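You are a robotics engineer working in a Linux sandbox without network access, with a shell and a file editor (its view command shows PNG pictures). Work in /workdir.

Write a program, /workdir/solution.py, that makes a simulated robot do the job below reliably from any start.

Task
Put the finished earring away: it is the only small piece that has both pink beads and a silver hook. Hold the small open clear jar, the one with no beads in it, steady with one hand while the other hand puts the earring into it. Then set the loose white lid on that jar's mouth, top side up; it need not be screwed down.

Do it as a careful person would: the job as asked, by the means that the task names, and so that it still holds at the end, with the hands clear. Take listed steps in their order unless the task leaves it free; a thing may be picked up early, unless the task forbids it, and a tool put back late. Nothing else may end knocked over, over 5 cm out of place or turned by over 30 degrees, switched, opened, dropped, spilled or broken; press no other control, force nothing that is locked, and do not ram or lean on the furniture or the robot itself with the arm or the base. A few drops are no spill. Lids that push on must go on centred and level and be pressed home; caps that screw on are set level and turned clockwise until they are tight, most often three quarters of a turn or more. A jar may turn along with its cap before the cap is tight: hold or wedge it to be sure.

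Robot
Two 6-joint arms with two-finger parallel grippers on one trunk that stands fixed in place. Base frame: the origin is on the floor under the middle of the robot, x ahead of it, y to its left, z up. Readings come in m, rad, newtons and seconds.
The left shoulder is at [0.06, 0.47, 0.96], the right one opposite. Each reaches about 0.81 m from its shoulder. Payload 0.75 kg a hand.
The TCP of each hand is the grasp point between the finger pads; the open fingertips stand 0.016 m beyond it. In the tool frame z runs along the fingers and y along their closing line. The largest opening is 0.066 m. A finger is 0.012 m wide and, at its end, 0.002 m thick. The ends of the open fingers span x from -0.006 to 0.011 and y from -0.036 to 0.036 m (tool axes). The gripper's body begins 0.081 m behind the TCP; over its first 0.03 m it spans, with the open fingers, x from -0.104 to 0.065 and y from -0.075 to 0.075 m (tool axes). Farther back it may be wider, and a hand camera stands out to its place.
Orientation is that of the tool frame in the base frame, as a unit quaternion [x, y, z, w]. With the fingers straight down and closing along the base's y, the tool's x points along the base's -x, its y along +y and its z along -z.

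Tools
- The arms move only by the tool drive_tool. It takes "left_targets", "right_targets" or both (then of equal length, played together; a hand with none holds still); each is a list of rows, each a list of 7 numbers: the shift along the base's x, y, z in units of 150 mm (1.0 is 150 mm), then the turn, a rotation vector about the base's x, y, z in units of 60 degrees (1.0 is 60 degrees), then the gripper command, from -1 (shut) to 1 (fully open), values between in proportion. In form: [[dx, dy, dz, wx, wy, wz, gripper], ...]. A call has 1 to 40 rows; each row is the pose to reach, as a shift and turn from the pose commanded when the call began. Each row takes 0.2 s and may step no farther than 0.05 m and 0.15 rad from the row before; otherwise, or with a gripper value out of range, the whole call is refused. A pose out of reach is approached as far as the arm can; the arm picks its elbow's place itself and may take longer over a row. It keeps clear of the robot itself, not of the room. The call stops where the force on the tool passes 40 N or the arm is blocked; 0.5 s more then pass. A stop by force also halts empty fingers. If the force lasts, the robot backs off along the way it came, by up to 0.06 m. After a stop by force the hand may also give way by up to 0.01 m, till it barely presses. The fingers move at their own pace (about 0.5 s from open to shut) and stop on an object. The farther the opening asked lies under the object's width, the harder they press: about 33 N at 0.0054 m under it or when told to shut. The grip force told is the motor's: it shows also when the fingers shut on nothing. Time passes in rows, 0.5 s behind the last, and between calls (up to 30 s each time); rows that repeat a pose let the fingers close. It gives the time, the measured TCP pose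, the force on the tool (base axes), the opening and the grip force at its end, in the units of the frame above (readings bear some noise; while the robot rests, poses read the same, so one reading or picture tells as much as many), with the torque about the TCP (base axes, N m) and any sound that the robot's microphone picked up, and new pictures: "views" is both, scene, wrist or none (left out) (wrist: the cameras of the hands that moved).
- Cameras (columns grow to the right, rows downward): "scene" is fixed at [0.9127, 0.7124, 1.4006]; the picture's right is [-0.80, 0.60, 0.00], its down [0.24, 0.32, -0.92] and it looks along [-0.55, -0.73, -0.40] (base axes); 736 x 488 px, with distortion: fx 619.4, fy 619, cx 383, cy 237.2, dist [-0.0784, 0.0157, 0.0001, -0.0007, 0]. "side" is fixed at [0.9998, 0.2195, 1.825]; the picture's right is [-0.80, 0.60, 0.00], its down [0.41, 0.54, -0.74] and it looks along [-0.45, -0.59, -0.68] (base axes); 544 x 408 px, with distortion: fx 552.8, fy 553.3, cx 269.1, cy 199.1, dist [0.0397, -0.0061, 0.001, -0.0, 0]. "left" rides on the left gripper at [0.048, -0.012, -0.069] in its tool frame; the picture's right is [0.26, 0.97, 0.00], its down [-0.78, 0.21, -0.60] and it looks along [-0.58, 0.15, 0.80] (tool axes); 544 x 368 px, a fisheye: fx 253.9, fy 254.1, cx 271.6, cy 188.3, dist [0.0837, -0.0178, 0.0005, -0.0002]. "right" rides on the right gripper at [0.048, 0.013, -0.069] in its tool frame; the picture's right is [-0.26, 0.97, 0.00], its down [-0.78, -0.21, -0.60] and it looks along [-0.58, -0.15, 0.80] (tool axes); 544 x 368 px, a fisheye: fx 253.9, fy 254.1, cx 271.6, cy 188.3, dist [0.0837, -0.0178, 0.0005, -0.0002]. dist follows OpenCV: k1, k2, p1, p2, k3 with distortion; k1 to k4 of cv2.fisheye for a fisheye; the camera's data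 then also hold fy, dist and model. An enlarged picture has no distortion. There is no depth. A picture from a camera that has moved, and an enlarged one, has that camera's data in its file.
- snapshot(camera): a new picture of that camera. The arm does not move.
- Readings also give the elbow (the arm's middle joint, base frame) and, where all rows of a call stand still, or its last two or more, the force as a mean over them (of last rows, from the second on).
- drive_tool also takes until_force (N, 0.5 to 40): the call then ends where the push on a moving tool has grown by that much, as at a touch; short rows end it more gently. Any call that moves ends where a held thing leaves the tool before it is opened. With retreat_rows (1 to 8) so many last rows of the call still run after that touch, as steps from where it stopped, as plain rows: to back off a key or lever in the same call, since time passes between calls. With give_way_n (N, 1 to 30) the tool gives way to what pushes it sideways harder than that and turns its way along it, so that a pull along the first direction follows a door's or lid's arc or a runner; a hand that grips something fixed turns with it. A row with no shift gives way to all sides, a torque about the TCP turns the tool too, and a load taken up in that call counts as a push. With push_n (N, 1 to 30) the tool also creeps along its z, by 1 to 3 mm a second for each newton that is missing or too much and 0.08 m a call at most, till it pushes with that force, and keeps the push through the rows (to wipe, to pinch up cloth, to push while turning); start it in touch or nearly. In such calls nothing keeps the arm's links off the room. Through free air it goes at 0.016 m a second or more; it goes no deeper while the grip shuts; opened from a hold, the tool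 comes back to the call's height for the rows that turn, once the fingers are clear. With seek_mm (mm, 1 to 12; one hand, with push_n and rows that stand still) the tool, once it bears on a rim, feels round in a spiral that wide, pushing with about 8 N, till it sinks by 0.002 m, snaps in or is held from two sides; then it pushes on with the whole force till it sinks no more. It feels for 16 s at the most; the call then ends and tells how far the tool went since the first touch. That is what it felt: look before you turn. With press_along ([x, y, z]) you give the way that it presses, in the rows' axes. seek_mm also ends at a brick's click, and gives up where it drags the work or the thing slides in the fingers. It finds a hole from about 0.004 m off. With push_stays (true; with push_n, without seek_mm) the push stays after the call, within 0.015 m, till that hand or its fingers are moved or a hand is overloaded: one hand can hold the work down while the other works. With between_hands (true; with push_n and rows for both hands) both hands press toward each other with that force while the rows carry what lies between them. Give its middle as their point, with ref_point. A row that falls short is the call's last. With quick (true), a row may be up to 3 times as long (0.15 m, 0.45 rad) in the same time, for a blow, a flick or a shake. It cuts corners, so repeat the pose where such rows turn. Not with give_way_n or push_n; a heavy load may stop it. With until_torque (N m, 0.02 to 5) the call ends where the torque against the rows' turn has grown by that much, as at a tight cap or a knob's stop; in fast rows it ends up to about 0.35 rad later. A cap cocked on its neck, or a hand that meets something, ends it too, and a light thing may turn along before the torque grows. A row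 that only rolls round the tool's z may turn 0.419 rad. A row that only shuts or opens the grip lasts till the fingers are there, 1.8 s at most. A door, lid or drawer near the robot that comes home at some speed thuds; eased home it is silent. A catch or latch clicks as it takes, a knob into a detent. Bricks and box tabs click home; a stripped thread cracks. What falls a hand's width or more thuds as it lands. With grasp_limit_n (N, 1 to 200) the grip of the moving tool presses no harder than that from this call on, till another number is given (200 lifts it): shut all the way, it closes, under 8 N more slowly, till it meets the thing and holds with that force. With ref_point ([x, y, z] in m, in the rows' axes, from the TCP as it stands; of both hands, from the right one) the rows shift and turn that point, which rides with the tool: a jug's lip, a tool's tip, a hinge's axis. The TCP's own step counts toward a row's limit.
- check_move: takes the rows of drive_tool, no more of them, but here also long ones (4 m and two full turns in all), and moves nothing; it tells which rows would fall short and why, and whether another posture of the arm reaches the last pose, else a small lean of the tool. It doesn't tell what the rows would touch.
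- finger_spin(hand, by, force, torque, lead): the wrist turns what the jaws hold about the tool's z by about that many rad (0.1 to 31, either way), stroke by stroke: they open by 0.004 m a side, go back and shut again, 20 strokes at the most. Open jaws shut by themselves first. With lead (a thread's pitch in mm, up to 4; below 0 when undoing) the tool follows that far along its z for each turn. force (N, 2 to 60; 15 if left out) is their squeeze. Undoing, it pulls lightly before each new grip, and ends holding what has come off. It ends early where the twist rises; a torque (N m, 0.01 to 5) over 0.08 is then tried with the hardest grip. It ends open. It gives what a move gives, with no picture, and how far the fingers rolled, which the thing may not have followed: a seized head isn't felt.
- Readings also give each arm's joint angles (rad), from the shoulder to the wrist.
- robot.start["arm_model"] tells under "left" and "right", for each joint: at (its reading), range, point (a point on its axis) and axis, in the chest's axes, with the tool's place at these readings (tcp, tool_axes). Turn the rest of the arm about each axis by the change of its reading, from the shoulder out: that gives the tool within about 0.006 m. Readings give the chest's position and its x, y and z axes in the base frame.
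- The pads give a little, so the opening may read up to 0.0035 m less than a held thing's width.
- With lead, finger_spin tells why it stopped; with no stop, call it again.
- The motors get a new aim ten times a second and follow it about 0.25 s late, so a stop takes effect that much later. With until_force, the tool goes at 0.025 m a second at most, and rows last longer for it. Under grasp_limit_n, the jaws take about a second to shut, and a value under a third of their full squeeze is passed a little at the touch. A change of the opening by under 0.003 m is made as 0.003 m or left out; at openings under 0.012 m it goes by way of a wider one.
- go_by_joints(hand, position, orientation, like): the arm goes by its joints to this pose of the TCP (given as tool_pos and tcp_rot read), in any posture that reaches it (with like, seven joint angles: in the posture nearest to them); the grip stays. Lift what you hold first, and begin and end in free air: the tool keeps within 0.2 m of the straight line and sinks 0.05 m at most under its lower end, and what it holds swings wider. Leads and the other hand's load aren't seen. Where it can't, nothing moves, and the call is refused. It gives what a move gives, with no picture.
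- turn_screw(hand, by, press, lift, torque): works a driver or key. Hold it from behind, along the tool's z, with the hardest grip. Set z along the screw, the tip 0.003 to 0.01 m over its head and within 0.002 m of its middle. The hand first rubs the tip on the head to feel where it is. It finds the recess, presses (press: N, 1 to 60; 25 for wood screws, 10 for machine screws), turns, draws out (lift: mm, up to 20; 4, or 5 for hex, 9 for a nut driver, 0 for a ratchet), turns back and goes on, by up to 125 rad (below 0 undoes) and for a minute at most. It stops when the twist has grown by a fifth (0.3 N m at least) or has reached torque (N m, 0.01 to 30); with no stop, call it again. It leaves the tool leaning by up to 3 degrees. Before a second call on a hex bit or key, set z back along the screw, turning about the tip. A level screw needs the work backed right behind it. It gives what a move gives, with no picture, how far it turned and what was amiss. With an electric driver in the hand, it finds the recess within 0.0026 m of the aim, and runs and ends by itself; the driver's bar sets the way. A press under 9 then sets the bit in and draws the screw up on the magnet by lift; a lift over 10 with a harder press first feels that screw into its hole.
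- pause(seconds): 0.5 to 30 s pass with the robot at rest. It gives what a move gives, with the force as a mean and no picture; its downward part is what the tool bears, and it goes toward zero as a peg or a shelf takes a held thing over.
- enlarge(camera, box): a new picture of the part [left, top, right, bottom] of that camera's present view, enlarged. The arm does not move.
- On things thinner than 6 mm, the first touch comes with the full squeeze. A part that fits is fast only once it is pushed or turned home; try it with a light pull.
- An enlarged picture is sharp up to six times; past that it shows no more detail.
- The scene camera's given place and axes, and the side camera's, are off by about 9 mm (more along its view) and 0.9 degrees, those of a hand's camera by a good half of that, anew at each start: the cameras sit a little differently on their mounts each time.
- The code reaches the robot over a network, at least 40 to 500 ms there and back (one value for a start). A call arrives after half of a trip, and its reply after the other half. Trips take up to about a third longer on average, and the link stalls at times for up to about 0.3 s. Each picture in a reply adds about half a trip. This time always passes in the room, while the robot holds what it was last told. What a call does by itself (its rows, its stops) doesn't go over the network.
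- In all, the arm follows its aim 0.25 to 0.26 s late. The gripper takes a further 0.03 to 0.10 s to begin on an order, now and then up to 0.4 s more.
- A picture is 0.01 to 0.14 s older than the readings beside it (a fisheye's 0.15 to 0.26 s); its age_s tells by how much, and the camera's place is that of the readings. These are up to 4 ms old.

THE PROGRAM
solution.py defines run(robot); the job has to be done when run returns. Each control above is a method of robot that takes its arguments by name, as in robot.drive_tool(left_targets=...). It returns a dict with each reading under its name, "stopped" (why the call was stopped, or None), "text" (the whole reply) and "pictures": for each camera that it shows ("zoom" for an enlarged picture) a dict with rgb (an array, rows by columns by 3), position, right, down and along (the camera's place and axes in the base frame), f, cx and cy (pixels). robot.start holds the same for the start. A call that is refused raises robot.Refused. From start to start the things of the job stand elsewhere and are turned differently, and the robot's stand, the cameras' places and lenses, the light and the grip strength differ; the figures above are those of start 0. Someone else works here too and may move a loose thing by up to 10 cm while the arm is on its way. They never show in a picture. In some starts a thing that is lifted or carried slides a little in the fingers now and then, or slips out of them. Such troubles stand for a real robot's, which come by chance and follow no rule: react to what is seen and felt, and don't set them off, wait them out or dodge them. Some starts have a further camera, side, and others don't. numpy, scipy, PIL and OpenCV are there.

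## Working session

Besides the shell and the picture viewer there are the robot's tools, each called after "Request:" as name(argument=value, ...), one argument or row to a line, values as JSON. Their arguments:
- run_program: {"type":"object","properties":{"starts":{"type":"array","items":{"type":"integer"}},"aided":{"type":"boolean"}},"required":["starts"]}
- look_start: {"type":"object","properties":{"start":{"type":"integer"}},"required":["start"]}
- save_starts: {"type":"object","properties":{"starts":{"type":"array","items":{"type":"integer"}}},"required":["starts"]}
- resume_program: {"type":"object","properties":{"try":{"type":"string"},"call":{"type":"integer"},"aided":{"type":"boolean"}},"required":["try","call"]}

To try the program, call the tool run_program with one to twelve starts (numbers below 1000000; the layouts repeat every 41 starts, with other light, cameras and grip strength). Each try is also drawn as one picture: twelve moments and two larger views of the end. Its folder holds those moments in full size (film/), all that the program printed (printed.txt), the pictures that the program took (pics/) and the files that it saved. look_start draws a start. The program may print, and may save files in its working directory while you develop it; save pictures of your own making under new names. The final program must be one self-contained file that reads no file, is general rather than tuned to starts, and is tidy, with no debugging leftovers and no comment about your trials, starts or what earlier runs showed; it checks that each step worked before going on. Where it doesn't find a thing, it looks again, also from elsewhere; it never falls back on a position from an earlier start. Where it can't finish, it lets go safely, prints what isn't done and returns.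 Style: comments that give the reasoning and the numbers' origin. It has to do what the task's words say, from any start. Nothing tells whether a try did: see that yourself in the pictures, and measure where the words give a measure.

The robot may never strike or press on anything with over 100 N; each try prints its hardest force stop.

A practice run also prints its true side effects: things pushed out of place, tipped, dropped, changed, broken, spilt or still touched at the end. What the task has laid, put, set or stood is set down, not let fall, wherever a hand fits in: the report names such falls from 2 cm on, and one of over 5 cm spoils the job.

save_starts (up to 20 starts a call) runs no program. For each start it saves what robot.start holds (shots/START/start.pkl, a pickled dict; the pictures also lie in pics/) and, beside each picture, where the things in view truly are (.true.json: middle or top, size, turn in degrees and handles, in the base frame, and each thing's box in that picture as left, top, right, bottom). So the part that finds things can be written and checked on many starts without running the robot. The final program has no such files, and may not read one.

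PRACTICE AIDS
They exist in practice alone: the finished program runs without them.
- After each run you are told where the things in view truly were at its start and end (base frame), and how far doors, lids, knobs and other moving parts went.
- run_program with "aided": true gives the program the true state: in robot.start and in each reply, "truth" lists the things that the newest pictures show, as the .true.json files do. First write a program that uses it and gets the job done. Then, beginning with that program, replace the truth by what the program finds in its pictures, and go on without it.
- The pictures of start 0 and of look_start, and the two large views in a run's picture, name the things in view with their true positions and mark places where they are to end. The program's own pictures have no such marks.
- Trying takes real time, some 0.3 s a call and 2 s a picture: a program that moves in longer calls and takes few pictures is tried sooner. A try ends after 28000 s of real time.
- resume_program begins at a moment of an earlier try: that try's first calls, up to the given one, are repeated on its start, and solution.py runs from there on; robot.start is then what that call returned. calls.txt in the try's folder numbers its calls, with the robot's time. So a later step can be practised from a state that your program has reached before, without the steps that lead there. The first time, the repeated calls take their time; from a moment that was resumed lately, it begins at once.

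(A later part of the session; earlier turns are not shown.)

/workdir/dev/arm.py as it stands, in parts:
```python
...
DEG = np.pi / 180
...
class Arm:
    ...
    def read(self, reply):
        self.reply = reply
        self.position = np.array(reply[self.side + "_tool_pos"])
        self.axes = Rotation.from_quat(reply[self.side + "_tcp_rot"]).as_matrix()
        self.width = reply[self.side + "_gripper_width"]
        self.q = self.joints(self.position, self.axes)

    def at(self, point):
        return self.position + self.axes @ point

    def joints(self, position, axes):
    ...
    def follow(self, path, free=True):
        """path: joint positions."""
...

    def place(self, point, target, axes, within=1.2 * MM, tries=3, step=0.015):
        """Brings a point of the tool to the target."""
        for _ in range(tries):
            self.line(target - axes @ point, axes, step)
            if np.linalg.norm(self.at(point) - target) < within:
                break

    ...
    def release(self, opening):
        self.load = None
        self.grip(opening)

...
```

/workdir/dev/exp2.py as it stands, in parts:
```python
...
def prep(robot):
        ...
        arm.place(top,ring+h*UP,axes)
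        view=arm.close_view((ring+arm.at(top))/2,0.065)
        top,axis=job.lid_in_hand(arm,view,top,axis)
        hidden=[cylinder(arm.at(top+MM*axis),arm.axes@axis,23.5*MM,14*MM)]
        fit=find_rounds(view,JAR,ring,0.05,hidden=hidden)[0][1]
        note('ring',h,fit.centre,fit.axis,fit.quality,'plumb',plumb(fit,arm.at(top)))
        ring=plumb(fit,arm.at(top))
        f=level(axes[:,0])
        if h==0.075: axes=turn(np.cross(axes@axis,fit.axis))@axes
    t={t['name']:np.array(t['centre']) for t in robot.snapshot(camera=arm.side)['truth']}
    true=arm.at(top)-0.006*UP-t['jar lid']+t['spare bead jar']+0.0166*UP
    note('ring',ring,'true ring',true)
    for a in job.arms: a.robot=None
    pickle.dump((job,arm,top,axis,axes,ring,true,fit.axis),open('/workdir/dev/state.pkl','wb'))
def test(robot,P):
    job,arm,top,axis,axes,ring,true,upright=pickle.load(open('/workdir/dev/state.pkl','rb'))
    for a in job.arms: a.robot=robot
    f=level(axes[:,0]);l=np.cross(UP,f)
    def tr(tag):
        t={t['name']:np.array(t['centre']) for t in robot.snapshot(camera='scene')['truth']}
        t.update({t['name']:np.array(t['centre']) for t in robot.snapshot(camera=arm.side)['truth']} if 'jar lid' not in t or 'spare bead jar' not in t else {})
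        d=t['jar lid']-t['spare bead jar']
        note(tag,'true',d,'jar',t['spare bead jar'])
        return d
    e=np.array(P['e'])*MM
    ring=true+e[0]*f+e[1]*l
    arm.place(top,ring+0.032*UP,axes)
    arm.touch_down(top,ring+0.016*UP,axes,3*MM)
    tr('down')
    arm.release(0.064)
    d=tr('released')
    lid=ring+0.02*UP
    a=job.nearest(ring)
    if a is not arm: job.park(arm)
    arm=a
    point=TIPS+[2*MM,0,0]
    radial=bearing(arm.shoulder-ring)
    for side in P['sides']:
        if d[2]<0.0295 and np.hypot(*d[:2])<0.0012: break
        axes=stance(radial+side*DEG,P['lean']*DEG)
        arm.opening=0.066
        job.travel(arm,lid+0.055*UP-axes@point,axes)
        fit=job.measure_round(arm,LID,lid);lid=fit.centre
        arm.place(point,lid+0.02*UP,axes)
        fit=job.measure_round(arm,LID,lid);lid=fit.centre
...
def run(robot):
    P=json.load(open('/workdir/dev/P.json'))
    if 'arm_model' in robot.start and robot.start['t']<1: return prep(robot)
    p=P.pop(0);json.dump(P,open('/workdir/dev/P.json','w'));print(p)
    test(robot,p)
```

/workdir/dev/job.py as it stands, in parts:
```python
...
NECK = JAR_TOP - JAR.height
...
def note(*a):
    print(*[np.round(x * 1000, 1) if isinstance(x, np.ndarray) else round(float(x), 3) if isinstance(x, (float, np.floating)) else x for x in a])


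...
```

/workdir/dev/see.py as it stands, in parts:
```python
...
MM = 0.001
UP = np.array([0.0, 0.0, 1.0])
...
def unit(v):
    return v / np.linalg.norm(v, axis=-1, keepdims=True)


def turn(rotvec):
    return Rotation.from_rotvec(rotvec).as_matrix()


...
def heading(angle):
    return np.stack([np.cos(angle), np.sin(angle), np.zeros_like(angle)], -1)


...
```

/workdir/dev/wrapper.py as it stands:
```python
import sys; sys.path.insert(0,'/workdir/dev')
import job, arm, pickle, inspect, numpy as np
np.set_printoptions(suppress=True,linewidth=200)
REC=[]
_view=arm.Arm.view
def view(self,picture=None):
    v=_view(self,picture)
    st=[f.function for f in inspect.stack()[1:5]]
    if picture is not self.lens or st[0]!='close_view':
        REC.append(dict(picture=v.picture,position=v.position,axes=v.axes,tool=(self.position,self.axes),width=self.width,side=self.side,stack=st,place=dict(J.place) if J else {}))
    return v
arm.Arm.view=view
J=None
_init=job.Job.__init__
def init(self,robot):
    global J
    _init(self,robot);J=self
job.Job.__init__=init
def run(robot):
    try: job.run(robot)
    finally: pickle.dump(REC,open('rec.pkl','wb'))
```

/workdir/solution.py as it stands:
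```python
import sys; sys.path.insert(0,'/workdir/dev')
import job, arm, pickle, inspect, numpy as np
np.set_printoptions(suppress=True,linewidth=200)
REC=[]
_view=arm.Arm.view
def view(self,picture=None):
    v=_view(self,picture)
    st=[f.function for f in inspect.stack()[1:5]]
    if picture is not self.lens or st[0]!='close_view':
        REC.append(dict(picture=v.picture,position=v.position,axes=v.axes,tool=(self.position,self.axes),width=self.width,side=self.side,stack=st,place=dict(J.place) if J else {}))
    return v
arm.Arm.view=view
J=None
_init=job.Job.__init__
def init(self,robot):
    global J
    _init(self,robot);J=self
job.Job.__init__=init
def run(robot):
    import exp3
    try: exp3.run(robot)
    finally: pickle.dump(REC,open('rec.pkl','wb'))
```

```bash
cd /workdir && python - <<'E'
s=open('dev/arm.py').read()
s=s.replace('''    def place(self''','''    def nudge(self, point, target):
        """A short move with the shoulder still, whose friction is the largest: the hand leans a little instead."""
        hinge = heading(self.q[0] + np.pi / 2)
        first, second = (self.joints(target - a @ point, a) for a in (self.axes, turn(0.02 * hinge) @ self.axes))
        self.follow([first + (second - first) * np.clip((self.q - first)[1] / (second - first)[1], -3, 3)])

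    def place(self''')
open('dev/arm.py','w').write(s)
s=open('dev/exp2.py').read()
s=s.replace("axes@axis,fit.axis)","axes@axis,unit(fit.axis+np.tan(14*DEG)*heading(arm.q[0]+np.pi/2)))").replace("0.006*UP-t['jar lid']","0.006*unit(UP+0.25*heading(arm.q[0]+np.pi/2))-t['jar lid']")
i=s.index("def test");j=s.index("def run")
s=s[:i]+'''def test(robot,P):
    job,arm,top,axis,axes,ring,true,upright=pickle.load(open('/workdir/dev/state.pkl','rb'))
    for a in job.arms: a.robot=robot
    f=heading(arm.q[0]+np.pi/2);l=heading(arm.q[0])
    def tr(tag):
        t={t['name']:np.array(t['centre']) for t in robot.snapshot(camera=arm.side)['truth']}
        d=t['jar lid']-t['spare bead jar'];r=arm.at(top)-true
        note(tag,'read',np.array([r@f,r@l,r[2]]),'true',np.array([d@f,d@l,d[2]]),'jar',t['spare bead jar'])
    e=np.array(P['e'])*MM
    ring=true+e[0]*f+e[1]*l+e[2]*UP
    n=unit(UP+np.tan(14*DEG)*f)
    start=ring+(NECK+P['clear']*MM)*UP+0.012*n+P['d']*MM*f
    arm.place(top,start+0.005*UP,axes,2*MM)
    tr('above')
    arm.nudge(top,start)
    tr('hooked')
    goal=arm.joints(start-arm.axes@top,arm.axes)
    for k in (1,2,3):
        arm.nudge(top,start-k/3*P['slide']*MM*f-(k-1)/2*P['sink']*MM*UP)
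        tr('slid')
    arm.release(0.06)
    tr('released')
'''+s[j:]
open('dev/exp2.py','w').write(s)
import json
base=dict(d=5,clear=1,slide=12,sink=2)
json.dump([dict(base,e=e) for e in ([0,0,0],[2,2.5,-1],[-2,-2.5,1],[2,-2,1.5],[-1,3,0])],open('dev/P.json','w'))
E
sed 's/try: job.run(robot)/import exp2\n    try: exp2.run(robot)/' dev/wrapper.py > solution.py
```

```text
(no output)
```

Request:
run_program(
  starts=[3],
  aided=true,
)

```text
start 3: the program ran to its end; ended at 69 s after 28 calls; force stops 0; side effects: jar spare/cap is still touched; picture: runs/028_start3/film.png
truly, at the start (base frame, m): spare bead jar middle [0.442, -0.079, 0.789], turned 125.0 degrees; bead earring middle [0.407, -0.15, 0.761], turned 1.0 degrees; jar lid middle [0.38, 0.12, 0.766], turned -90.0 degrees; bead drop middle [0.41, -0.166, 0.763], turned to -60.6 degrees (shut -125.0, open 125.0); ear hook middle [0.542, 0.155, 0.761], turned -35.0 degrees; ear hook middle [0.555, 0.076, 0.761], turned -29.0 degrees; sorting dish middle [0.55, -0.25, 0.772], turned -90.0 degrees; bead link middle [0.572, 0.063, 0.763], turned 66.0 degrees; ear hook middle [0.57, 0.045, 0.761], turned -92.0 degrees; round-nose pliers handle middle [0.482, -0.105, 0.766], turned to -0.0 degrees (shut 0.0, open 15.0); ear hook middle [0.571, 0.02, 0.761], turned 9.0 degrees; ear hook middle [0.57, 0.019, 0.761], turned -166.0 degrees; round-nose pliers middle [0.507, -0.101, 0.766], turned -90.0 degrees; ear hook middle [0.587, 0.141, 0.761], turned -1.0 degrees; steel bangle middle [0.6, -0.335, 0.762], turned -90.0 degrees; bead link middle [0.631, 0.096, 0.763], turned 101.0 degrees
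truly, at the end (base frame, m): spare bead jar middle [0.442, -0.079, 0.789], turned 125.0 degrees; bead earring middle [0.407, -0.15, 0.761], turned 1.0 degrees; jar lid middle [0.44, -0.079, 0.852], turned -135.0 degrees; round-nose pliers handle middle [0.482, -0.105, 0.766], turned to -0.0 degrees (shut 0.0, open 15.0); round-nose pliers middle [0.507, -0.101, 0.766], turned -90.0 degrees; bead drop middle [0.41, -0.166, 0.763], turned to -60.6 degrees (shut -125.0, open 125.0); ear hook middle [0.571, 0.02, 0.761], turned 9.0 degrees; ear hook middle [0.57, 0.019, 0.761], turned -166.0 degrees; ear hook middle [0.57, 0.045, 0.761], turned -92.0 degrees; ear hook middle [0.571, 0.05, 0.761], turned -5.0 degrees; ear hook middle [0.555, 0.076, 0.761], turned -29.0 degrees; bead link middle [0.572, 0.063, 0.763], turned 66.0 degrees; sorting dish middle [0.55, -0.25, 0.772], turned -90.0 degrees; flat-nose pliers handle middle [0.684, -0.025, 0.764], turned to -0.0 degrees (shut 0.0, open 24.0); flat-nose pliers middle [0.689, -0.064, 0.765], turned -90.0 degrees; ear hook middle [0.542, 0.155, 0.761], turned -35.0 degrees
truly, parts that move: bead drop turns from -125 (shut) to 125 (open) degrees: -60.6 at the start, -60.6 to -60.6 on the way, -60.6 at the end; round-nose pliers handle turns from 0 (shut) to 15 (open) degrees: -0 at the start, -0 to -0 on the way, -0 at the end; kitchen scale tare button slides from 0 (shut) to 2 (open) mm: -0 at the start, -0 to -0 on the way, -0 at the end; flat-nose pliers handle turns from 0 (shut) to 24 (open) degrees: -0 at the start, -0 to -0 on the way, -0 at the end; pin end turns from 0 (shut) to 85 (open) degrees: -0 at the start, -0 to -0 on the way, -0 at the end; hook eye turns from 0 (shut) to 70 (open) degrees: -0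 at the start, -0 to -0 on the way, -0 at the end
 observe jar
 observe lid 0.863 [356.6 122.4 772. ]
 observe earring 0.705 [ 409.4 -165.1  763. ] 0.042 [ 619.8 -160.1  763. ] 0.109 [ 562.9 -100.2  763. ] 0.445 [538.5  79.3 763. ]
 observe jar 0.215 [468.5 -94.2 805.6]
 observe lid
 observe earring 0.855 [ 427.4 -176.1  763. ]
 observe jar 0.481 [446.5 -72.4 805.6]
 observe lid 0.674 [410.8 131.4 772. ] 0.514 [ 567.2 -337.7  772. ] 0.366 [ 529.2 -252.6  772. ]
 observe earring 0.465 [594.5  51.9 763. ] 0.366 [657.2  91.9 763. ] 0.998 [816.1 225.3 763. ]
 measure right jar [446.6 -72.1 806.7] [  -1.    -3.4 1000. ] 0.944 0.522 [0.35]
 observe jar 0.289 [457.1 -73.5 805.6] 0.106 [463.2 303.1 805.6]
 observe lid 0.765 [369.2 123.3 772. ] 0.265 [ 482.1 -117.   772. ]
 observe earring 0.415 [ 431.5 -174.9  763. ] 0.514 [684.  -49.4 763. ] 0.195 [551.1  88.9 763. ] 0.055 [603.6 118.5 763. ]
 measure left lid [367.4 124.5 777.5] [-25.2  75.2 996.8] 0.856 0.644 [0.37, 0.28]
lid plan (30, 180, 130)
 measure left lid [373.3 134.1 770. ] [ 29.3  21.7 999.3] 0.981 0.4 [0.36, 0.33]
 measure left lid [383.  138.2 771.1] [ 56.5  40.9 997.6] 0.878 0.546 [0.31, 0.26]
 lid width 0.044 [ 5.8 -0.   7.7] [-552.2    0.  -833.7]
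 in hand [ 4.  -0.1  6.6] [-558.5    0.5 -829.5] [0.7, 0.38, 0.7, 0.66, 0.7]
ring 0.075 [439.4 -70.4 807.9] [105.7  46.8 993.3] 0.936 plumb [446.7 -67.1 807.4]
 in hand [ 3.9 -0.1  7.1] [-567.     1.1 -823.7] [0.64, 0.47, 0.43, 0.66, 0.65]
ring 0.06 [442.6 -72.2 814.5] [112.2  44.4 992.7] 0.883 plumb [448.4 -69.9 814.1]
ring [448.4 -69.9 814.1] true ring [447.8 -69.4 814. ]
```

Request:
resume_program(
  try="028_start3",
  call=28,
  aided=true,
)

```text
start 3: the program ran to its end; ended at 84 s after 12 calls; force stops 0; side effects: none; picture: runs/029_start3/film.png
truly, at the start (base frame, m): spare bead jar middle [0.442, -0.079, 0.789], turned 125.0 degrees; bead earring middle [0.407, -0.15, 0.761], turned 1.0 degrees; jar lid middle [0.38, 0.12, 0.766], turned -90.0 degrees; bead drop middle [0.41, -0.166, 0.763], turned to -60.6 degrees (shut -125.0, open 125.0); ear hook middle [0.542, 0.155, 0.761], turned -35.0 degrees; ear hook middle [0.555, 0.076, 0.761], turned -29.0 degrees; sorting dish middle [0.55, -0.25, 0.772], turned -90.0 degrees; bead link middle [0.572, 0.063, 0.763], turned 66.0 degrees; ear hook middle [0.57, 0.045, 0.761], turned -92.0 degrees; round-nose pliers handle middle [0.482, -0.105, 0.766], turned to -0.0 degrees (shut 0.0, open 15.0); ear hook middle [0.571, 0.02, 0.761], turned 9.0 degrees; ear hook middle [0.57, 0.019, 0.761], turned -166.0 degrees; round-nose pliers middle [0.507, -0.101, 0.766], turned -90.0 degrees; ear hook middle [0.587, 0.141, 0.761], turned -1.0 degrees; steel bangle middle [0.6, -0.335, 0.762], turned -90.0 degrees; bead link middle [0.631, 0.096, 0.763], turned 101.0 degrees
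truly, at the end (base frame, m): spare bead jar middle [0.436, -0.084, 0.789], turned 129.0 degrees; bead earring middle [0.407, -0.15, 0.761], turned 1.0 degrees; jar lid middle [0.436, -0.084, 0.818], turned -136.0 degrees; round-nose pliers handle middle [0.482, -0.105, 0.766], turned to -0.0 degrees (shut 0.0, open 15.0); round-nose pliers middle [0.507, -0.101, 0.766], turned -90.0 degrees; bead drop middle [0.41, -0.166, 0.763], turned to -60.6 degrees (shut -125.0, open 125.0); ear hook middle [0.571, 0.02, 0.761], turned 9.0 degrees; ear hook middle [0.57, 0.019, 0.761], turned -166.0 degrees; ear hook middle [0.57, 0.045, 0.761], turned -92.0 degrees; ear hook middle [0.555, 0.076, 0.761], turned -29.0 degrees; bead link middle [0.572, 0.063, 0.763], turned 66.0 degrees; sorting dish middle [0.55, -0.25, 0.772], turned -90.0 degrees; flat-nose pliers handle middle [0.684, -0.025, 0.764], turned to -0.0 degrees (shut 0.0, open 24.0); flat-nose pliers middle [0.689, -0.064, 0.765], turned -90.0 degrees; ear hook middle [0.542, 0.155, 0.761], turned -35.0 degrees; bead link middle [0.636, 0.086, 0.763], turned 51.0 degrees
truly, parts that move: bead drop turns from -125 (shut) to 125 (open) degrees: -60.6 at the start, -60.6 to -60.6 on the way, -60.6 at the end; round-nose pliers handle turns from 0 (shut) to 15 (open) degrees: -0 at the start, -0 to -0 on the way, -0 at the end; kitchen scale tare button slides from 0 (shut) to 2 (open) mm: -0 at the start, -0 to -0 on the way, -0 at the end; flat-nose pliers handle turns from 0 (shut) to 24 (open) degrees: -0 at the start, -0 to -0 on the way, -0 at the end; hook eye turns from 0 (shut) to 70 (open) degrees: -0 at the start, -0 to -0 on the way, -0 at the end
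{'d': 5, 'clear': 1, 'slide': 12, 'sink': 2, 'e': [0, 0, 0]}
above read [ 6.3 -1.1 29.5] true [ 4.9 -1.1 41. ] jar [442. -79. 789.]
hooked read [ 7.7  0.8 26.8] true [ 5.7  1.  38. ] jar [442. -79. 789.]
slid read [ 3.5 -0.9 25.5] true [ 1.4 -0.1 38. ] jar [442. -79. 789.]
slid read [ 1.5  0.  23.7] true [ 2.2  0.6 36. ] jar [440. -80. 789.]
slid read [-4.4 -0.9 22. ] true [ 0.7 -0.8 34. ] jar [436. -84. 789.]
released read [-3.8  0.3 23.2] true [ 0.  0. 29.] jar [436. -84. 789.]
```

Request:
resume_program(
  try="028_start3",
  call=28,
  aided=true,
)

```text
start 3: the program ran to its end; ended at 84 s after 12 calls; force stops 0; side effects: none; picture: runs/030_start3/film.png
truly, at the start (base frame, m): spare bead jar middle [0.442, -0.079, 0.789], turned 125.0 degrees; bead earring middle [0.407, -0.15, 0.761], turned 1.0 degrees; jar lid middle [0.38, 0.12, 0.766], turned -90.0 degrees; bead drop middle [0.41, -0.166, 0.763], turned to -60.6 degrees (shut -125.0, open 125.0); ear hook middle [0.542, 0.155, 0.761], turned -35.0 degrees; ear hook middle [0.555, 0.076, 0.761], turned -29.0 degrees; sorting dish middle [0.55, -0.25, 0.772], turned -90.0 degrees; bead link middle [0.572, 0.063, 0.763], turned 66.0 degrees; ear hook middle [0.57, 0.045, 0.761], turned -92.0 degrees; round-nose pliers handle middle [0.482, -0.105, 0.766], turned to -0.0 degrees (shut 0.0, open 15.0); ear hook middle [0.571, 0.02, 0.761], turned 9.0 degrees; ear hook middle [0.57, 0.019, 0.761], turned -166.0 degrees; round-nose pliers middle [0.507, -0.101, 0.766], turned -90.0 degrees; ear hook middle [0.587, 0.141, 0.761], turned -1.0 degrees; steel bangle middle [0.6, -0.335, 0.762], turned -90.0 degrees; bead link middle [0.631, 0.096, 0.763], turned 101.0 degrees
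truly, at the end (base frame, m): spare bead jar middle [0.435, -0.09, 0.789], turned 140.0 degrees; bead earring middle [0.407, -0.15, 0.761], turned 1.0 degrees; jar lid middle [0.435, -0.09, 0.818], turned -137.0 degrees; round-nose pliers handle middle [0.482, -0.105, 0.766], turned to -0.0 degrees (shut 0.0, open 15.0); round-nose pliers middle [0.507, -0.101, 0.766], turned -90.0 degrees; bead drop middle [0.41, -0.166, 0.763], turned to -60.6 degrees (shut -125.0, open 125.0); ear hook middle [0.571, 0.02, 0.761], turned 9.0 degrees; ear hook middle [0.57, 0.019, 0.761], turned -166.0 degrees; ear hook middle [0.57, 0.045, 0.761], turned -92.0 degrees; ear hook middle [0.555, 0.076, 0.761], turned -29.0 degrees; bead link middle [0.572, 0.063, 0.763], turned 66.0 degrees; sorting dish middle [0.55, -0.25, 0.772], turned -90.0 degrees; flat-nose pliers handle middle [0.684, -0.025, 0.764], turned to -0.0 degrees (shut 0.0, open 24.0); flat-nose pliers middle [0.689, -0.064, 0.765], turned -90.0 degrees; bead link middle [0.636, 0.086, 0.763], turned 51.0 degrees; ear hook middle [0.542, 0.155, 0.761], turned -35.0 degrees
truly, parts that move: bead drop turns from -125 (shut) to 125 (open) degrees: -60.6 at the start, -60.6 to -60.6 on the way, -60.6 at the end; round-nose pliers handle turns from 0 (shut) to 15 (open) degrees: -0 at the start, -0 to -0 on the way, -0 at the end; flat-nose pliers handle turns from 0 (shut) to 24 (open) degrees: -0 at the start, -0 to -0 on the way, -0 at the end
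{'d': 5, 'clear': 1, 'slide': 12, 'sink': 2, 'e': [2, 2.5, -1]}
above read [ 9.6  2.8 29.7] true [ 8.  3. 41.] jar [442. -79. 789.]
hooked read [ 9.8  3.5 26.4] true [ 7.4  3.7 38. ] jar [442. -79. 789.]
slid read [ 6.2  1.7 23.2] true [ 3.7  1.9 35. ] jar [442. -79. 789.]
slid read [ 2.6  2.6 25. ] true [ 1.5  1.3 36. ] jar [442. -81. 789.]
slid read [-2.7  2.8 21.5] true [ 4.2 -0.3 32. ] jar [437. -87. 790.]
released read [-2.7  2.3 22. ] true [ 0.  0. 29.] jar [435. -90. 789.]
```

Request:
resume_program(
  try="028_start3",
  call=28,
  aided=true,
)

```text
start 3: the program ran to its end; ended at 84 s after 12 calls; force stops 0; side effects: none; picture: runs/031_start3/film.png
truly, at the start (base frame, m): spare bead jar middle [0.442, -0.079, 0.789], turned 125.0 degrees; bead earring middle [0.407, -0.15, 0.761], turned 1.0 degrees; jar lid middle [0.38, 0.12, 0.766], turned -90.0 degrees; bead drop middle [0.41, -0.166, 0.763], turned to -60.6 degrees (shut -125.0, open 125.0); ear hook middle [0.542, 0.155, 0.761], turned -35.0 degrees; ear hook middle [0.555, 0.076, 0.761], turned -29.0 degrees; sorting dish middle [0.55, -0.25, 0.772], turned -90.0 degrees; bead link middle [0.572, 0.063, 0.763], turned 66.0 degrees; ear hook middle [0.57, 0.045, 0.761], turned -92.0 degrees; round-nose pliers handle middle [0.482, -0.105, 0.766], turned to -0.0 degrees (shut 0.0, open 15.0); ear hook middle [0.571, 0.02, 0.761], turned 9.0 degrees; ear hook middle [0.57, 0.019, 0.761], turned -166.0 degrees; round-nose pliers middle [0.507, -0.101, 0.766], turned -90.0 degrees; ear hook middle [0.587, 0.141, 0.761], turned -1.0 degrees; steel bangle middle [0.6, -0.335, 0.762], turned -90.0 degrees; bead link middle [0.631, 0.096, 0.763], turned 101.0 degrees
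truly, at the end (base frame, m): spare bead jar middle [0.433, -0.083, 0.789], turned 124.0 degrees; bead earring middle [0.407, -0.15, 0.761], turned 1.0 degrees; jar lid middle [0.433, -0.083, 0.818], turned -135.0 degrees; round-nose pliers handle middle [0.482, -0.105, 0.766], turned to -0.0 degrees (shut 0.0, open 15.0); round-nose pliers middle [0.507, -0.101, 0.766], turned -90.0 degrees; bead drop middle [0.41, -0.166, 0.763], turned to -60.6 degrees (shut -125.0, open 125.0); ear hook middle [0.571, 0.02, 0.761], turned 9.0 degrees; ear hook middle [0.57, 0.019, 0.761], turned -166.0 degrees; ear hook middle [0.57, 0.045, 0.761], turned -92.0 degrees; ear hook middle [0.571, 0.05, 0.761], turned -5.0 degrees; ear hook middle [0.555, 0.076, 0.761], turned -29.0 degrees; bead link middle [0.572, 0.063, 0.763], turned 66.0 degrees; sorting dish middle [0.55, -0.25, 0.772], turned -90.0 degrees; flat-nose pliers handle middle [0.684, -0.025, 0.764], turned to -0.0 degrees (shut 0.0, open 24.0); ear hook middle [0.542, 0.155, 0.761], turned -35.0 degrees; flat-nose pliers middle [0.689, -0.064, 0.765], turned -90.0 degrees
truly, parts that move: bead drop turns from -125 (shut) to 125 (open) degrees: -60.6 at the start, -60.6 to -60.6 on the way, -60.6 at the end; round-nose pliers handle turns from 0 (shut) to 15 (open) degrees: -0 at the start, -0 to -0 on the way, -0 at the end; flat-nose pliers handle turns from 0 (shut) to 24 (open) degrees: -0 at the start, -0 to -0 on the way, -0 at the end
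{'d': 5, 'clear': 1, 'slide': 12, 'sink': 2, 'e': [-2, -2.5, 1]}
above read [ 5.6 -3.3 30.9] true [ 4.  -3.1 42. ] jar [442. -79. 789.]
hooked read [ 5.1 -1.2 29.3] true [ 2.7 -1.6 41. ] jar [442. -79. 789.]
slid read [ 1.5 -2.1 25.5] true [ 2.1 -0.9 37. ] jar [439. -80. 789.]
slid read [-0.7 -3.2 25.7] true [ 1.4 -0.1 37. ] jar [437. -80. 789.]
slid read [-5.6 -2.7 23.8] true [ 1.4 -0.1 35. ] jar [433. -83. 789.]
released read [-5.5 -2.6 24. ] true [ 0.  0. 29.] jar [433. -83. 789.]
```

```bash
cd /workdir; ls; wc -l dev/*.py; cat dev/see.py
```

```text
dev
pics
runs
shots
solution.py
start0
v
  214 dev/arm.py
   10 dev/cams.py
   35 dev/data.py
   70 dev/exp1.py
   67 dev/exp2.py
   17 dev/exp3.py
   71 dev/fing.py
  431 dev/job.py
   60 dev/lib0.py
   11 dev/mont.py
   11 dev/pics.py
  312 dev/see.py
    9 dev/summ.py
   19 dev/t1.py
   13 dev/t10.py
   21 dev/t11.py
   24 dev/t12.py
   15 dev/t2.py
   15 dev/t3.py
   21 dev/t4.py
   11 dev/t5.py
   15 dev/t6.py
    8 dev/t7.py
   19 dev/t8.py
   19 dev/t9.py
   21 dev/wrapper.py
 1539 total
from collections import namedtuple
from contextlib import suppress
from itertools import product

import cv2
import numpy as np
from scipy import ndimage
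from scipy.optimize import least_squares
from scipy.spatial.transform import Rotation

MM = 0.001
UP = np.array([0.0, 0.0, 1.0])
TIP = 0.016
BENCH = 0.76


def unit(v):
    return v / np.linalg.norm(v, axis=-1, keepdims=True)


def turn(rotvec):
    return Rotation.from_rotvec(rotvec).as_matrix()


def rotvec(matrix):
    return Rotation.from_matrix(matrix).as_rotvec()


def heading(angle):
    return np.stack([np.cos(angle), np.sin(angle), np.zeros_like(angle)], -1)


class View:
    def __init__(self, picture, position=None, axes=None):
        self.picture = picture
        self.rgb = picture["rgb"].astype(np.float32)
        self.grey = self.rgb.mean(2)
        self.position = np.array(picture["position"]) if position is None else position
        self.axes = picture_axes(picture) if axes is None else axes
        self.f = np.array([picture["f"], picture.get("fy", picture["f"])])
        self.centre = np.array([picture["cx"], picture["cy"]])
        self.fisheye = picture.get("model") == "fisheye"
        self.dist = picture.get("dist", [0.0] * 4)

    def project(self, points):
        p = (points - self.position) @ self.axes
        k = self.dist
        if self.fisheye:
            r = np.hypot(p[..., 0], p[..., 1]) + 1e-12
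            t = np.arctan2(r, p[..., 2])
            t2 = t * t
            scale = t * (1 + t2 * (k[0] + t2 * (k[1] + t2 * (k[2] + t2 * k[3])))) / r
        else:
            z = np.maximum(p[..., 2], 1e-6)
            r2 = np.minimum((p[..., 0] ** 2 + p[..., 1] ** 2) / z ** 2, 2.0)
            scale = (1 + r2 * (k[0] + r2 * k[1])) / z
        return self.centre + self.f * p[..., :2] * scale[..., None]

    def sample(self, image, pixels):
        uv = np.clip(pixels, -9, 9999).astype(np.float32)
        return cv2.remap(image, uv[..., 0], uv[..., 1], cv2.INTER_LINEAR, borderValue=(np.nan,) * 3)


def picture_axes(picture):
    axes = np.stack([picture["right"], picture["down"], picture["along"]], 1)
    return Rotation.from_matrix(axes).as_matrix()


# ---- fingers
def finger_edges(width):
    edges = []
    for side in (1, -1):
        y = side * width / 2
        along = np.linspace(0.2, 0.8, 6)[:, None]
        front, back = np.array([8.5 * MM, y, TIP]), np.array([-1.1 * MM, y, TIP])
        edges.append((front + (back - front) * along, [0, side, 0]))
        depth = np.linspace(4, 45, 20)[:, None] * MM
        edges.append((back + depth * [-0.355, side * 0.096, -1], [1, side, 0]))
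        depth = np.linspace(4, 34, 16)[:, None] * MM
        edges.append((front + [0, side * 2.2 * MM, 0] + depth * [0.207, side * 0.415, -1], [-1, -side, 0]))
    return edges


def outward_normals(view, points, inner_points):
    pixels = view.project(points)
    normals = unit(np.gradient(pixels, axis=0)[:, ::-1] * [1, -1])
    return pixels, normals * np.sign(((pixels - view.project(inner_points)) * normals).sum())


def find_edges(view, image, pixels, normals, reach, sign=1):
    steps = np.linspace(-1, 1, max(17, int(8 * reach) | 1)) * reach
    values = view.sample(image, pixels[:, None] + steps[None, :, None] * normals[:, None])
    rise = np.gradient(values, steps, axis=1)
    seen = np.isfinite(rise).all(1)
    rise = np.nan_to_num(sign * rise if sign else np.abs(rise))
    best = rise.argmax(1)
    top = rise.max(1)
    regions = np.cumsum(rise < 0.6 * top[:, None], 1)
    weights = np.clip(rise - 0.6 * top[:, None], 0, None) * (regions == regions[np.arange(len(best)), best][:, None])
    offsets = (weights * steps).sum(1) / (weights.sum(1) + 1e-9)
    inside = (best > 0) & (best < len(steps) - 1)
    return pixels + offsets[:, None] * normals, np.where(seen, top * inside, np.nan)


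def calibrate_mount(picture, position, axes, width):
    view = View(picture)
    image = cv2.GaussianBlur(view.grey, (0, 0), 0.6)
    edges = finger_edges(width)
    points = np.vstack([p for p, _ in edges])

    def place(x):
        view.position, view.axes = position + x[:3], turn(x[3:]) @ axes

    x = np.zeros(6)
    for reach in (40, 25, 12, 5, 4):
        place(x)
        pixels, normals = map(np.vstack, zip(*[outward_normals(view, p, p + MM * np.array(i)) for p, i in edges]))
        found, strength = find_edges(view, image, pixels, normals, reach)
        good = strength > 6

        def misfit(x):
            place(x)
            gaps = ((view.project(points) - found) * normals).sum(1)[good]
            return np.r_[gaps, x[:3] / 0.02, x[3:] / (0.01 if reach < 10 else 0.002)]
        x = least_squares(misfit, x, loss="cauchy", f_scale=reach / 10, x_scale=0.01).x
    agree = (np.abs(misfit(x)[:-6]) < 0.5).sum() / len(points)
    return view.position, view.axes, agree


class Plan:
    """top view"""
    def __init__(self, view, centre, half, step):
        self.step, self.centre = step, np.array(centre)
        self.n = int(half / step)
        ticks = np.arange(-self.n, self.n + 1) * step
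        x, y = np.meshgrid(ticks, ticks)
        self.points = self.centre + np.stack([x, y, 0 * x], -1)
        pixels = view.project(self.points)
        self.rgb = view.sample(view.rgb, pixels)
        self.grey = self.rgb.mean(2)

    def point(self, column, row):
        return self.centre + self.step * np.array([column - self.n, row - self.n, 0.0])


Edge = namedtuple("Edge", "radius height rounding sign near_only")
Round = namedtuple("Round", "name height edges")
JAR = Round("jar", 45.6 * MM, [Edge(21.2 * MM, -1.15 * MM, 1.15 * MM, -1, False), Edge(19.5 * MM, 0, 0, 1, False)])
SHADED_JAR = Round("jar", JAR.height, [edge._replace(sign=0) for edge in JAR.edges])
LID = Round("lid", 12 * MM, [Edge(21.3 * MM, -1 * MM, 0.8 * MM, -1, False)])
SHADED_LID = Round("lid", 12 * MM, [Edge(21.3 * MM, -1 * MM, 0.8 * MM, 0, False), Edge(22.2 * MM, -12 * MM, 0, 0, True)])
ANGLES = np.arange(90) * 2 * np.pi / 90


def spokes(axis):
    first = unit(np.cross([0, 1, 0], axis))
    return np.cos(ANGLES)[:, None] * first + np.sin(ANGLES)[:, None] * np.cross(axis, first)


def cylinder(top, axis, radius, length):
    rim = top + radius * spokes(axis)
    return np.vstack([rim, rim - length * axis])


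def log_image(view, hidden=()):
    """Log brightness, with NaN on the black fingers and behind the convex bodies in `hidden`."""
    size = max(3, int(view.f[0] / 60) | 1)
    dark = (view.grey < 0.45 * np.percentile(view.grey, 80)).astype(np.uint8)
    dark = cv2.dilate(cv2.morphologyEx(dark, cv2.MORPH_OPEN, np.ones((size, size))), np.ones((size + 2, size + 2)))
    for points in hidden:
        cv2.fillConvexPoly(dark, cv2.convexHull(np.clip(view.project(points), -5000, 5000).astype(np.int32)), 1)
    smooth = cv2.GaussianBlur(view.grey, (0, 0), max(0.6, view.f[0] / 600))
    return np.where(dark == 0, np.log(smooth + 5), np.nan).astype(np.float32)


def round_candidates(view, image, thing, around, half, count):
    step = 1.0 * MM if half > 0.1 else 0.5 * MM
    plan = Plan(view, around, half, step)
    gy, gx = map(np.nan_to_num, np.gradient(cv2.GaussianBlur(view.sample(image, view.project(plan.points)), (0, 0), 0.7)))
    norm = np.hypot(gx, gy) + 0.012 * step / MM
    gx, gy = gx / norm, gy / norm
    reach = int(0.03 / step)
    y, x = np.mgrid[-reach:reach + 1, -reach:reach + 1] * step
    r = np.hypot(x, y) + 1e-9
    scores = []
    scales = (0.86, 0.93, 1.0, 1.07, 1.15)
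    for scale in scales:
        kernel = 0
        for edge in thing.edges:
            band = np.exp(-0.5 * ((r - scale * (edge.radius + edge.rounding)) / (0.8 * MM)) ** 2)
            kernel = kernel + edge.sign * band / band.sum() / len(thing.edges)
        scores.append(cv2.filter2D(gx, -1, (kernel * x / r).astype(np.float32)) + cv2.filter2D(gy, -1, (kernel * y / r).astype(np.float32)))
    score, which = np.max(scores, 0), np.argmax(scores, 0)
    rows, columns = np.nonzero((score == ndimage.maximum_filter(score, int(0.012 / step))) & (score > 0.04))
    order = np.argsort(-score[rows, columns])[:count]
    return [(view.position + (plan.points[rows[k], columns[k]] - view.position) / scales[which[rows[k], columns[k]]], score[rows[k], columns[k]]) for k in order]


Fit = namedtuple("Fit", "centre axis quality seen debug")


def fit_round(view, image, thing, centre, axis=UP, tilt_doubt=0.05, pinned=np.zeros(3), search=2.5 * MM):
    rays = spokes(axis)
    frame = np.array([rays[0], np.cross(axis, rays[0])])
    near = rays @ unit(view.position - centre) > 0.15
    used = np.concatenate([near | (not edge.near_only) for edge in thing.edges])

    def circles(x):
        tilt = turn(x[3:] @ frame)
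        return [x[:3] + (edge.radius * rays + edge.height * axis) @ tilt.T for edge in thing.edges]

    x = np.r_[centre, 0, 0]
    for reach in np.geomspace(search, 0.8 * MM, 4):
        parts = []
        for points, edge in zip(circles(x), thing.edges):
            pixels, outward = outward_normals(view, points, points.mean(0))
            across = unit(np.cross(np.gradient(points, axis=0), points - view.position))
            scale = np.abs(((view.project(points + 0.1 * MM * across) - pixels) * outward).sum(1)) / (0.1 * MM)
            shift = outward * (edge.rounding * scale)[:, None]
            found, rise = find_edges(view, image, pixels + shift, outward, max(1.5, reach * scale.mean()), edge.sign)
            parts.append((found - shift, outward, rise * scale * MM, scale))
        found, normals, strength, scales = (np.concatenate(part)[used] for part in zip(*parts))
        seen, strength = np.isfinite(strength), np.nan_to_num(strength)
        weight = np.clip(strength / max(np.percentile(strength, 75), 0.02), 0, 1)
        start = x

        def gaps(x):
            return ((view.project(np.vstack(circles(x))[used]) - found) * normals).sum(1) / scales

        def misfit(x):
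            held = (x[:3] - centre) @ pinned / (0.1 * MM), np.cross(x[3:] @ frame, axis) @ pinned / 0.003
            return np.r_[weight * np.arcsinh(gaps(x) / (reach / 5)) / 2, x[3:] / tilt_doubt, (x[:3] - start[:3]) / 0.02, held]
        x = least_squares(misfit, x, x_scale=0.01, loss="soft_l1", f_scale=0.5, max_nfev=12).x
    agree = (np.abs(gaps(x)) < max(0.3 * MM, 0.5 / scales.mean())) * np.clip(strength / 0.03, 0, 1)
    return Fit(x[:3], turn(x[3:] @ frame) @ axis, agree.sum() / max(seen.sum(), 0.6 * len(seen)), seen.mean(), (found, agree, view.project(np.vstack(circles(x))[used])))


# ---- earring
BEAD = 3.0 * MM
PIVOT = 7.9 * MM
HOOK = np.array([[0, 0], [3.8, 0], [9.0, 2.7], [10.2, 7.0], [12.5, 9.9], [15.5, 10.3], [18.5, 8.0], [20.2, 3.5], [21.7, 0.0], [29.4, -6.6]]) * 0.96 * MM


def pinkness(view):
    """How much red and blue both exceed green, against the bench's own white."""
    white = np.median(view.rgb[view.grey > np.percentile(view.grey, 60)], 0)
    rgb = cv2.GaussianBlur(view.rgb / white, (0, 0), 0.8) + 0.1
    return np.log(np.minimum(rgb[..., 0], rgb[..., 2]) / rgb[..., 1]).astype(np.float32)


def pink_spots(view, around, half):
    """(centre, axis angle, area, strength) of the bead-sized pink spots on the level of `around`."""
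    plan = Plan(view, around, half, MM if half > 0.07 else 0.25 * MM)
    pink = np.nan_to_num(view.sample(pinkness(view), view.project(plan.points)))
    labels, _ = ndimage.label(pink > 0.03)
    spots = []
    for number, box in enumerate(ndimage.find_objects(labels), 1):
        values = np.where(labels[box] == number, pink[box], 0)
        inside = values > 0.45 * values.max()
        area = inside.sum() * plan.step ** 2
        if 15 * MM ** 2 < area < 150 * MM ** 2 and values.max() > 0.045:
            points = plan.points[box][inside]
            long_axis = np.linalg.eigh(np.cov(points[:, :2].T))[1][:, 1]
            spots.append((points.mean(0), np.arctan2(long_axis[1], long_axis[0]), area, values.max()))
    return spots


def pink_amount(view, body):
    """Area times pinkness, as for the spots, within the outline of a convex body."""
    mask = cv2.fillConvexPoly(np.zeros(view.grey.shape, np.uint8), cv2.convexHull(view.project(body).astype(np.int32)), 1)
    pink = pinkness(view)[mask > 0]
    return pink[pink > 0.04].sum() * (np.linalg.norm(body.mean(0) - view.position) / view.f[0]) ** 2


def hook_points(hinge, side, count=50):
    """The wire in the beads' frame (x from the beads toward the hinge)."""
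    length = np.r_[0, np.cumsum(np.linalg.norm(np.diff(HOOK, axis=0), axis=1))]
    along = np.linspace(2 * MM, length[-1], count)
    wire = (np.interp(along, length, HOOK[:, 0]) + 1j * np.interp(along, length, HOOK[:, 1])) * np.exp(1j * hinge) + PIVOT
    return wire if side > 0 else wire.conj()


def fit_hook(view, centre, angle, hidden=()):
    plan = Plan(view, centre - 2 * MM * UP, 0.045, 0.2 * MM)
    grey = cv2.GaussianBlur(np.log(np.nan_to_num(plan.grey) + 5).astype(np.float32), (0, 0), 1.0)
    disc = cv2.getStructuringElement(cv2.MORPH_ELLIPSE, (11, 11))
    ridge = np.maximum(cv2.morphologyEx(grey, cv2.MORPH_BLACKHAT, disc), cv2.morphologyEx(grey, cv2.MORPH_TOPHAT, disc))
    ridge = np.clip((ridge - 2 * np.median(ridge)) / 0.1, 0, 1)
    ridge *= np.isfinite(view.sample(log_image(view, hidden), view.project(plan.points)))
    ridge = cv2.GaussianBlur(cv2.dilate(ridge, np.ones((5, 5))), (0, 0), 2.0)

    def value(points):
        rows, columns = (np.clip(np.rint(v / plan.step).astype(int) + plan.n, 0, 2 * plan.n) for v in (points.imag, points.real))
        return ridge[rows, columns]

    hinges = np.radians(np.arange(-130, 131, 2.0))[:, None]
    ticks = np.linspace(-1.4, 1.4, 5) * MM
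    shifts = (ticks + 1j * ticks[:, None]).reshape(-1, 1, 1)
    fits = []
    for end in (angle, angle + np.pi):
        for side in (1, -1):
            for scale in (0.93, 1.0, 1.07):
                wires = ((scale * hook_points(hinges, side) + shifts) * np.exp(1j * end)).reshape(-1, 50)
                cover = value(wires).mean(1)
                fits.append((cover.max(), end, side, wires[cover.argmax()]))
    cover, end, side, wire = max(fits, key=lambda fit: fit[0])
    grid = np.arange(-40, 41) * MM
    grid = (grid + 1j * grid[:, None]).ravel()
    from_wire = np.abs(grid[:, None] - wire).min(1)
    from_beads = np.abs(grid[:, None] - np.linspace(-9, 8, 9) * MM * np.exp(1j * end)).min(1) - 2 * MM
    stray = value(grid[np.abs(np.minimum(from_wire, from_beads) - 5.5 * MM) < 2.5 * MM]).mean()
    return cover, stray, end, side
```

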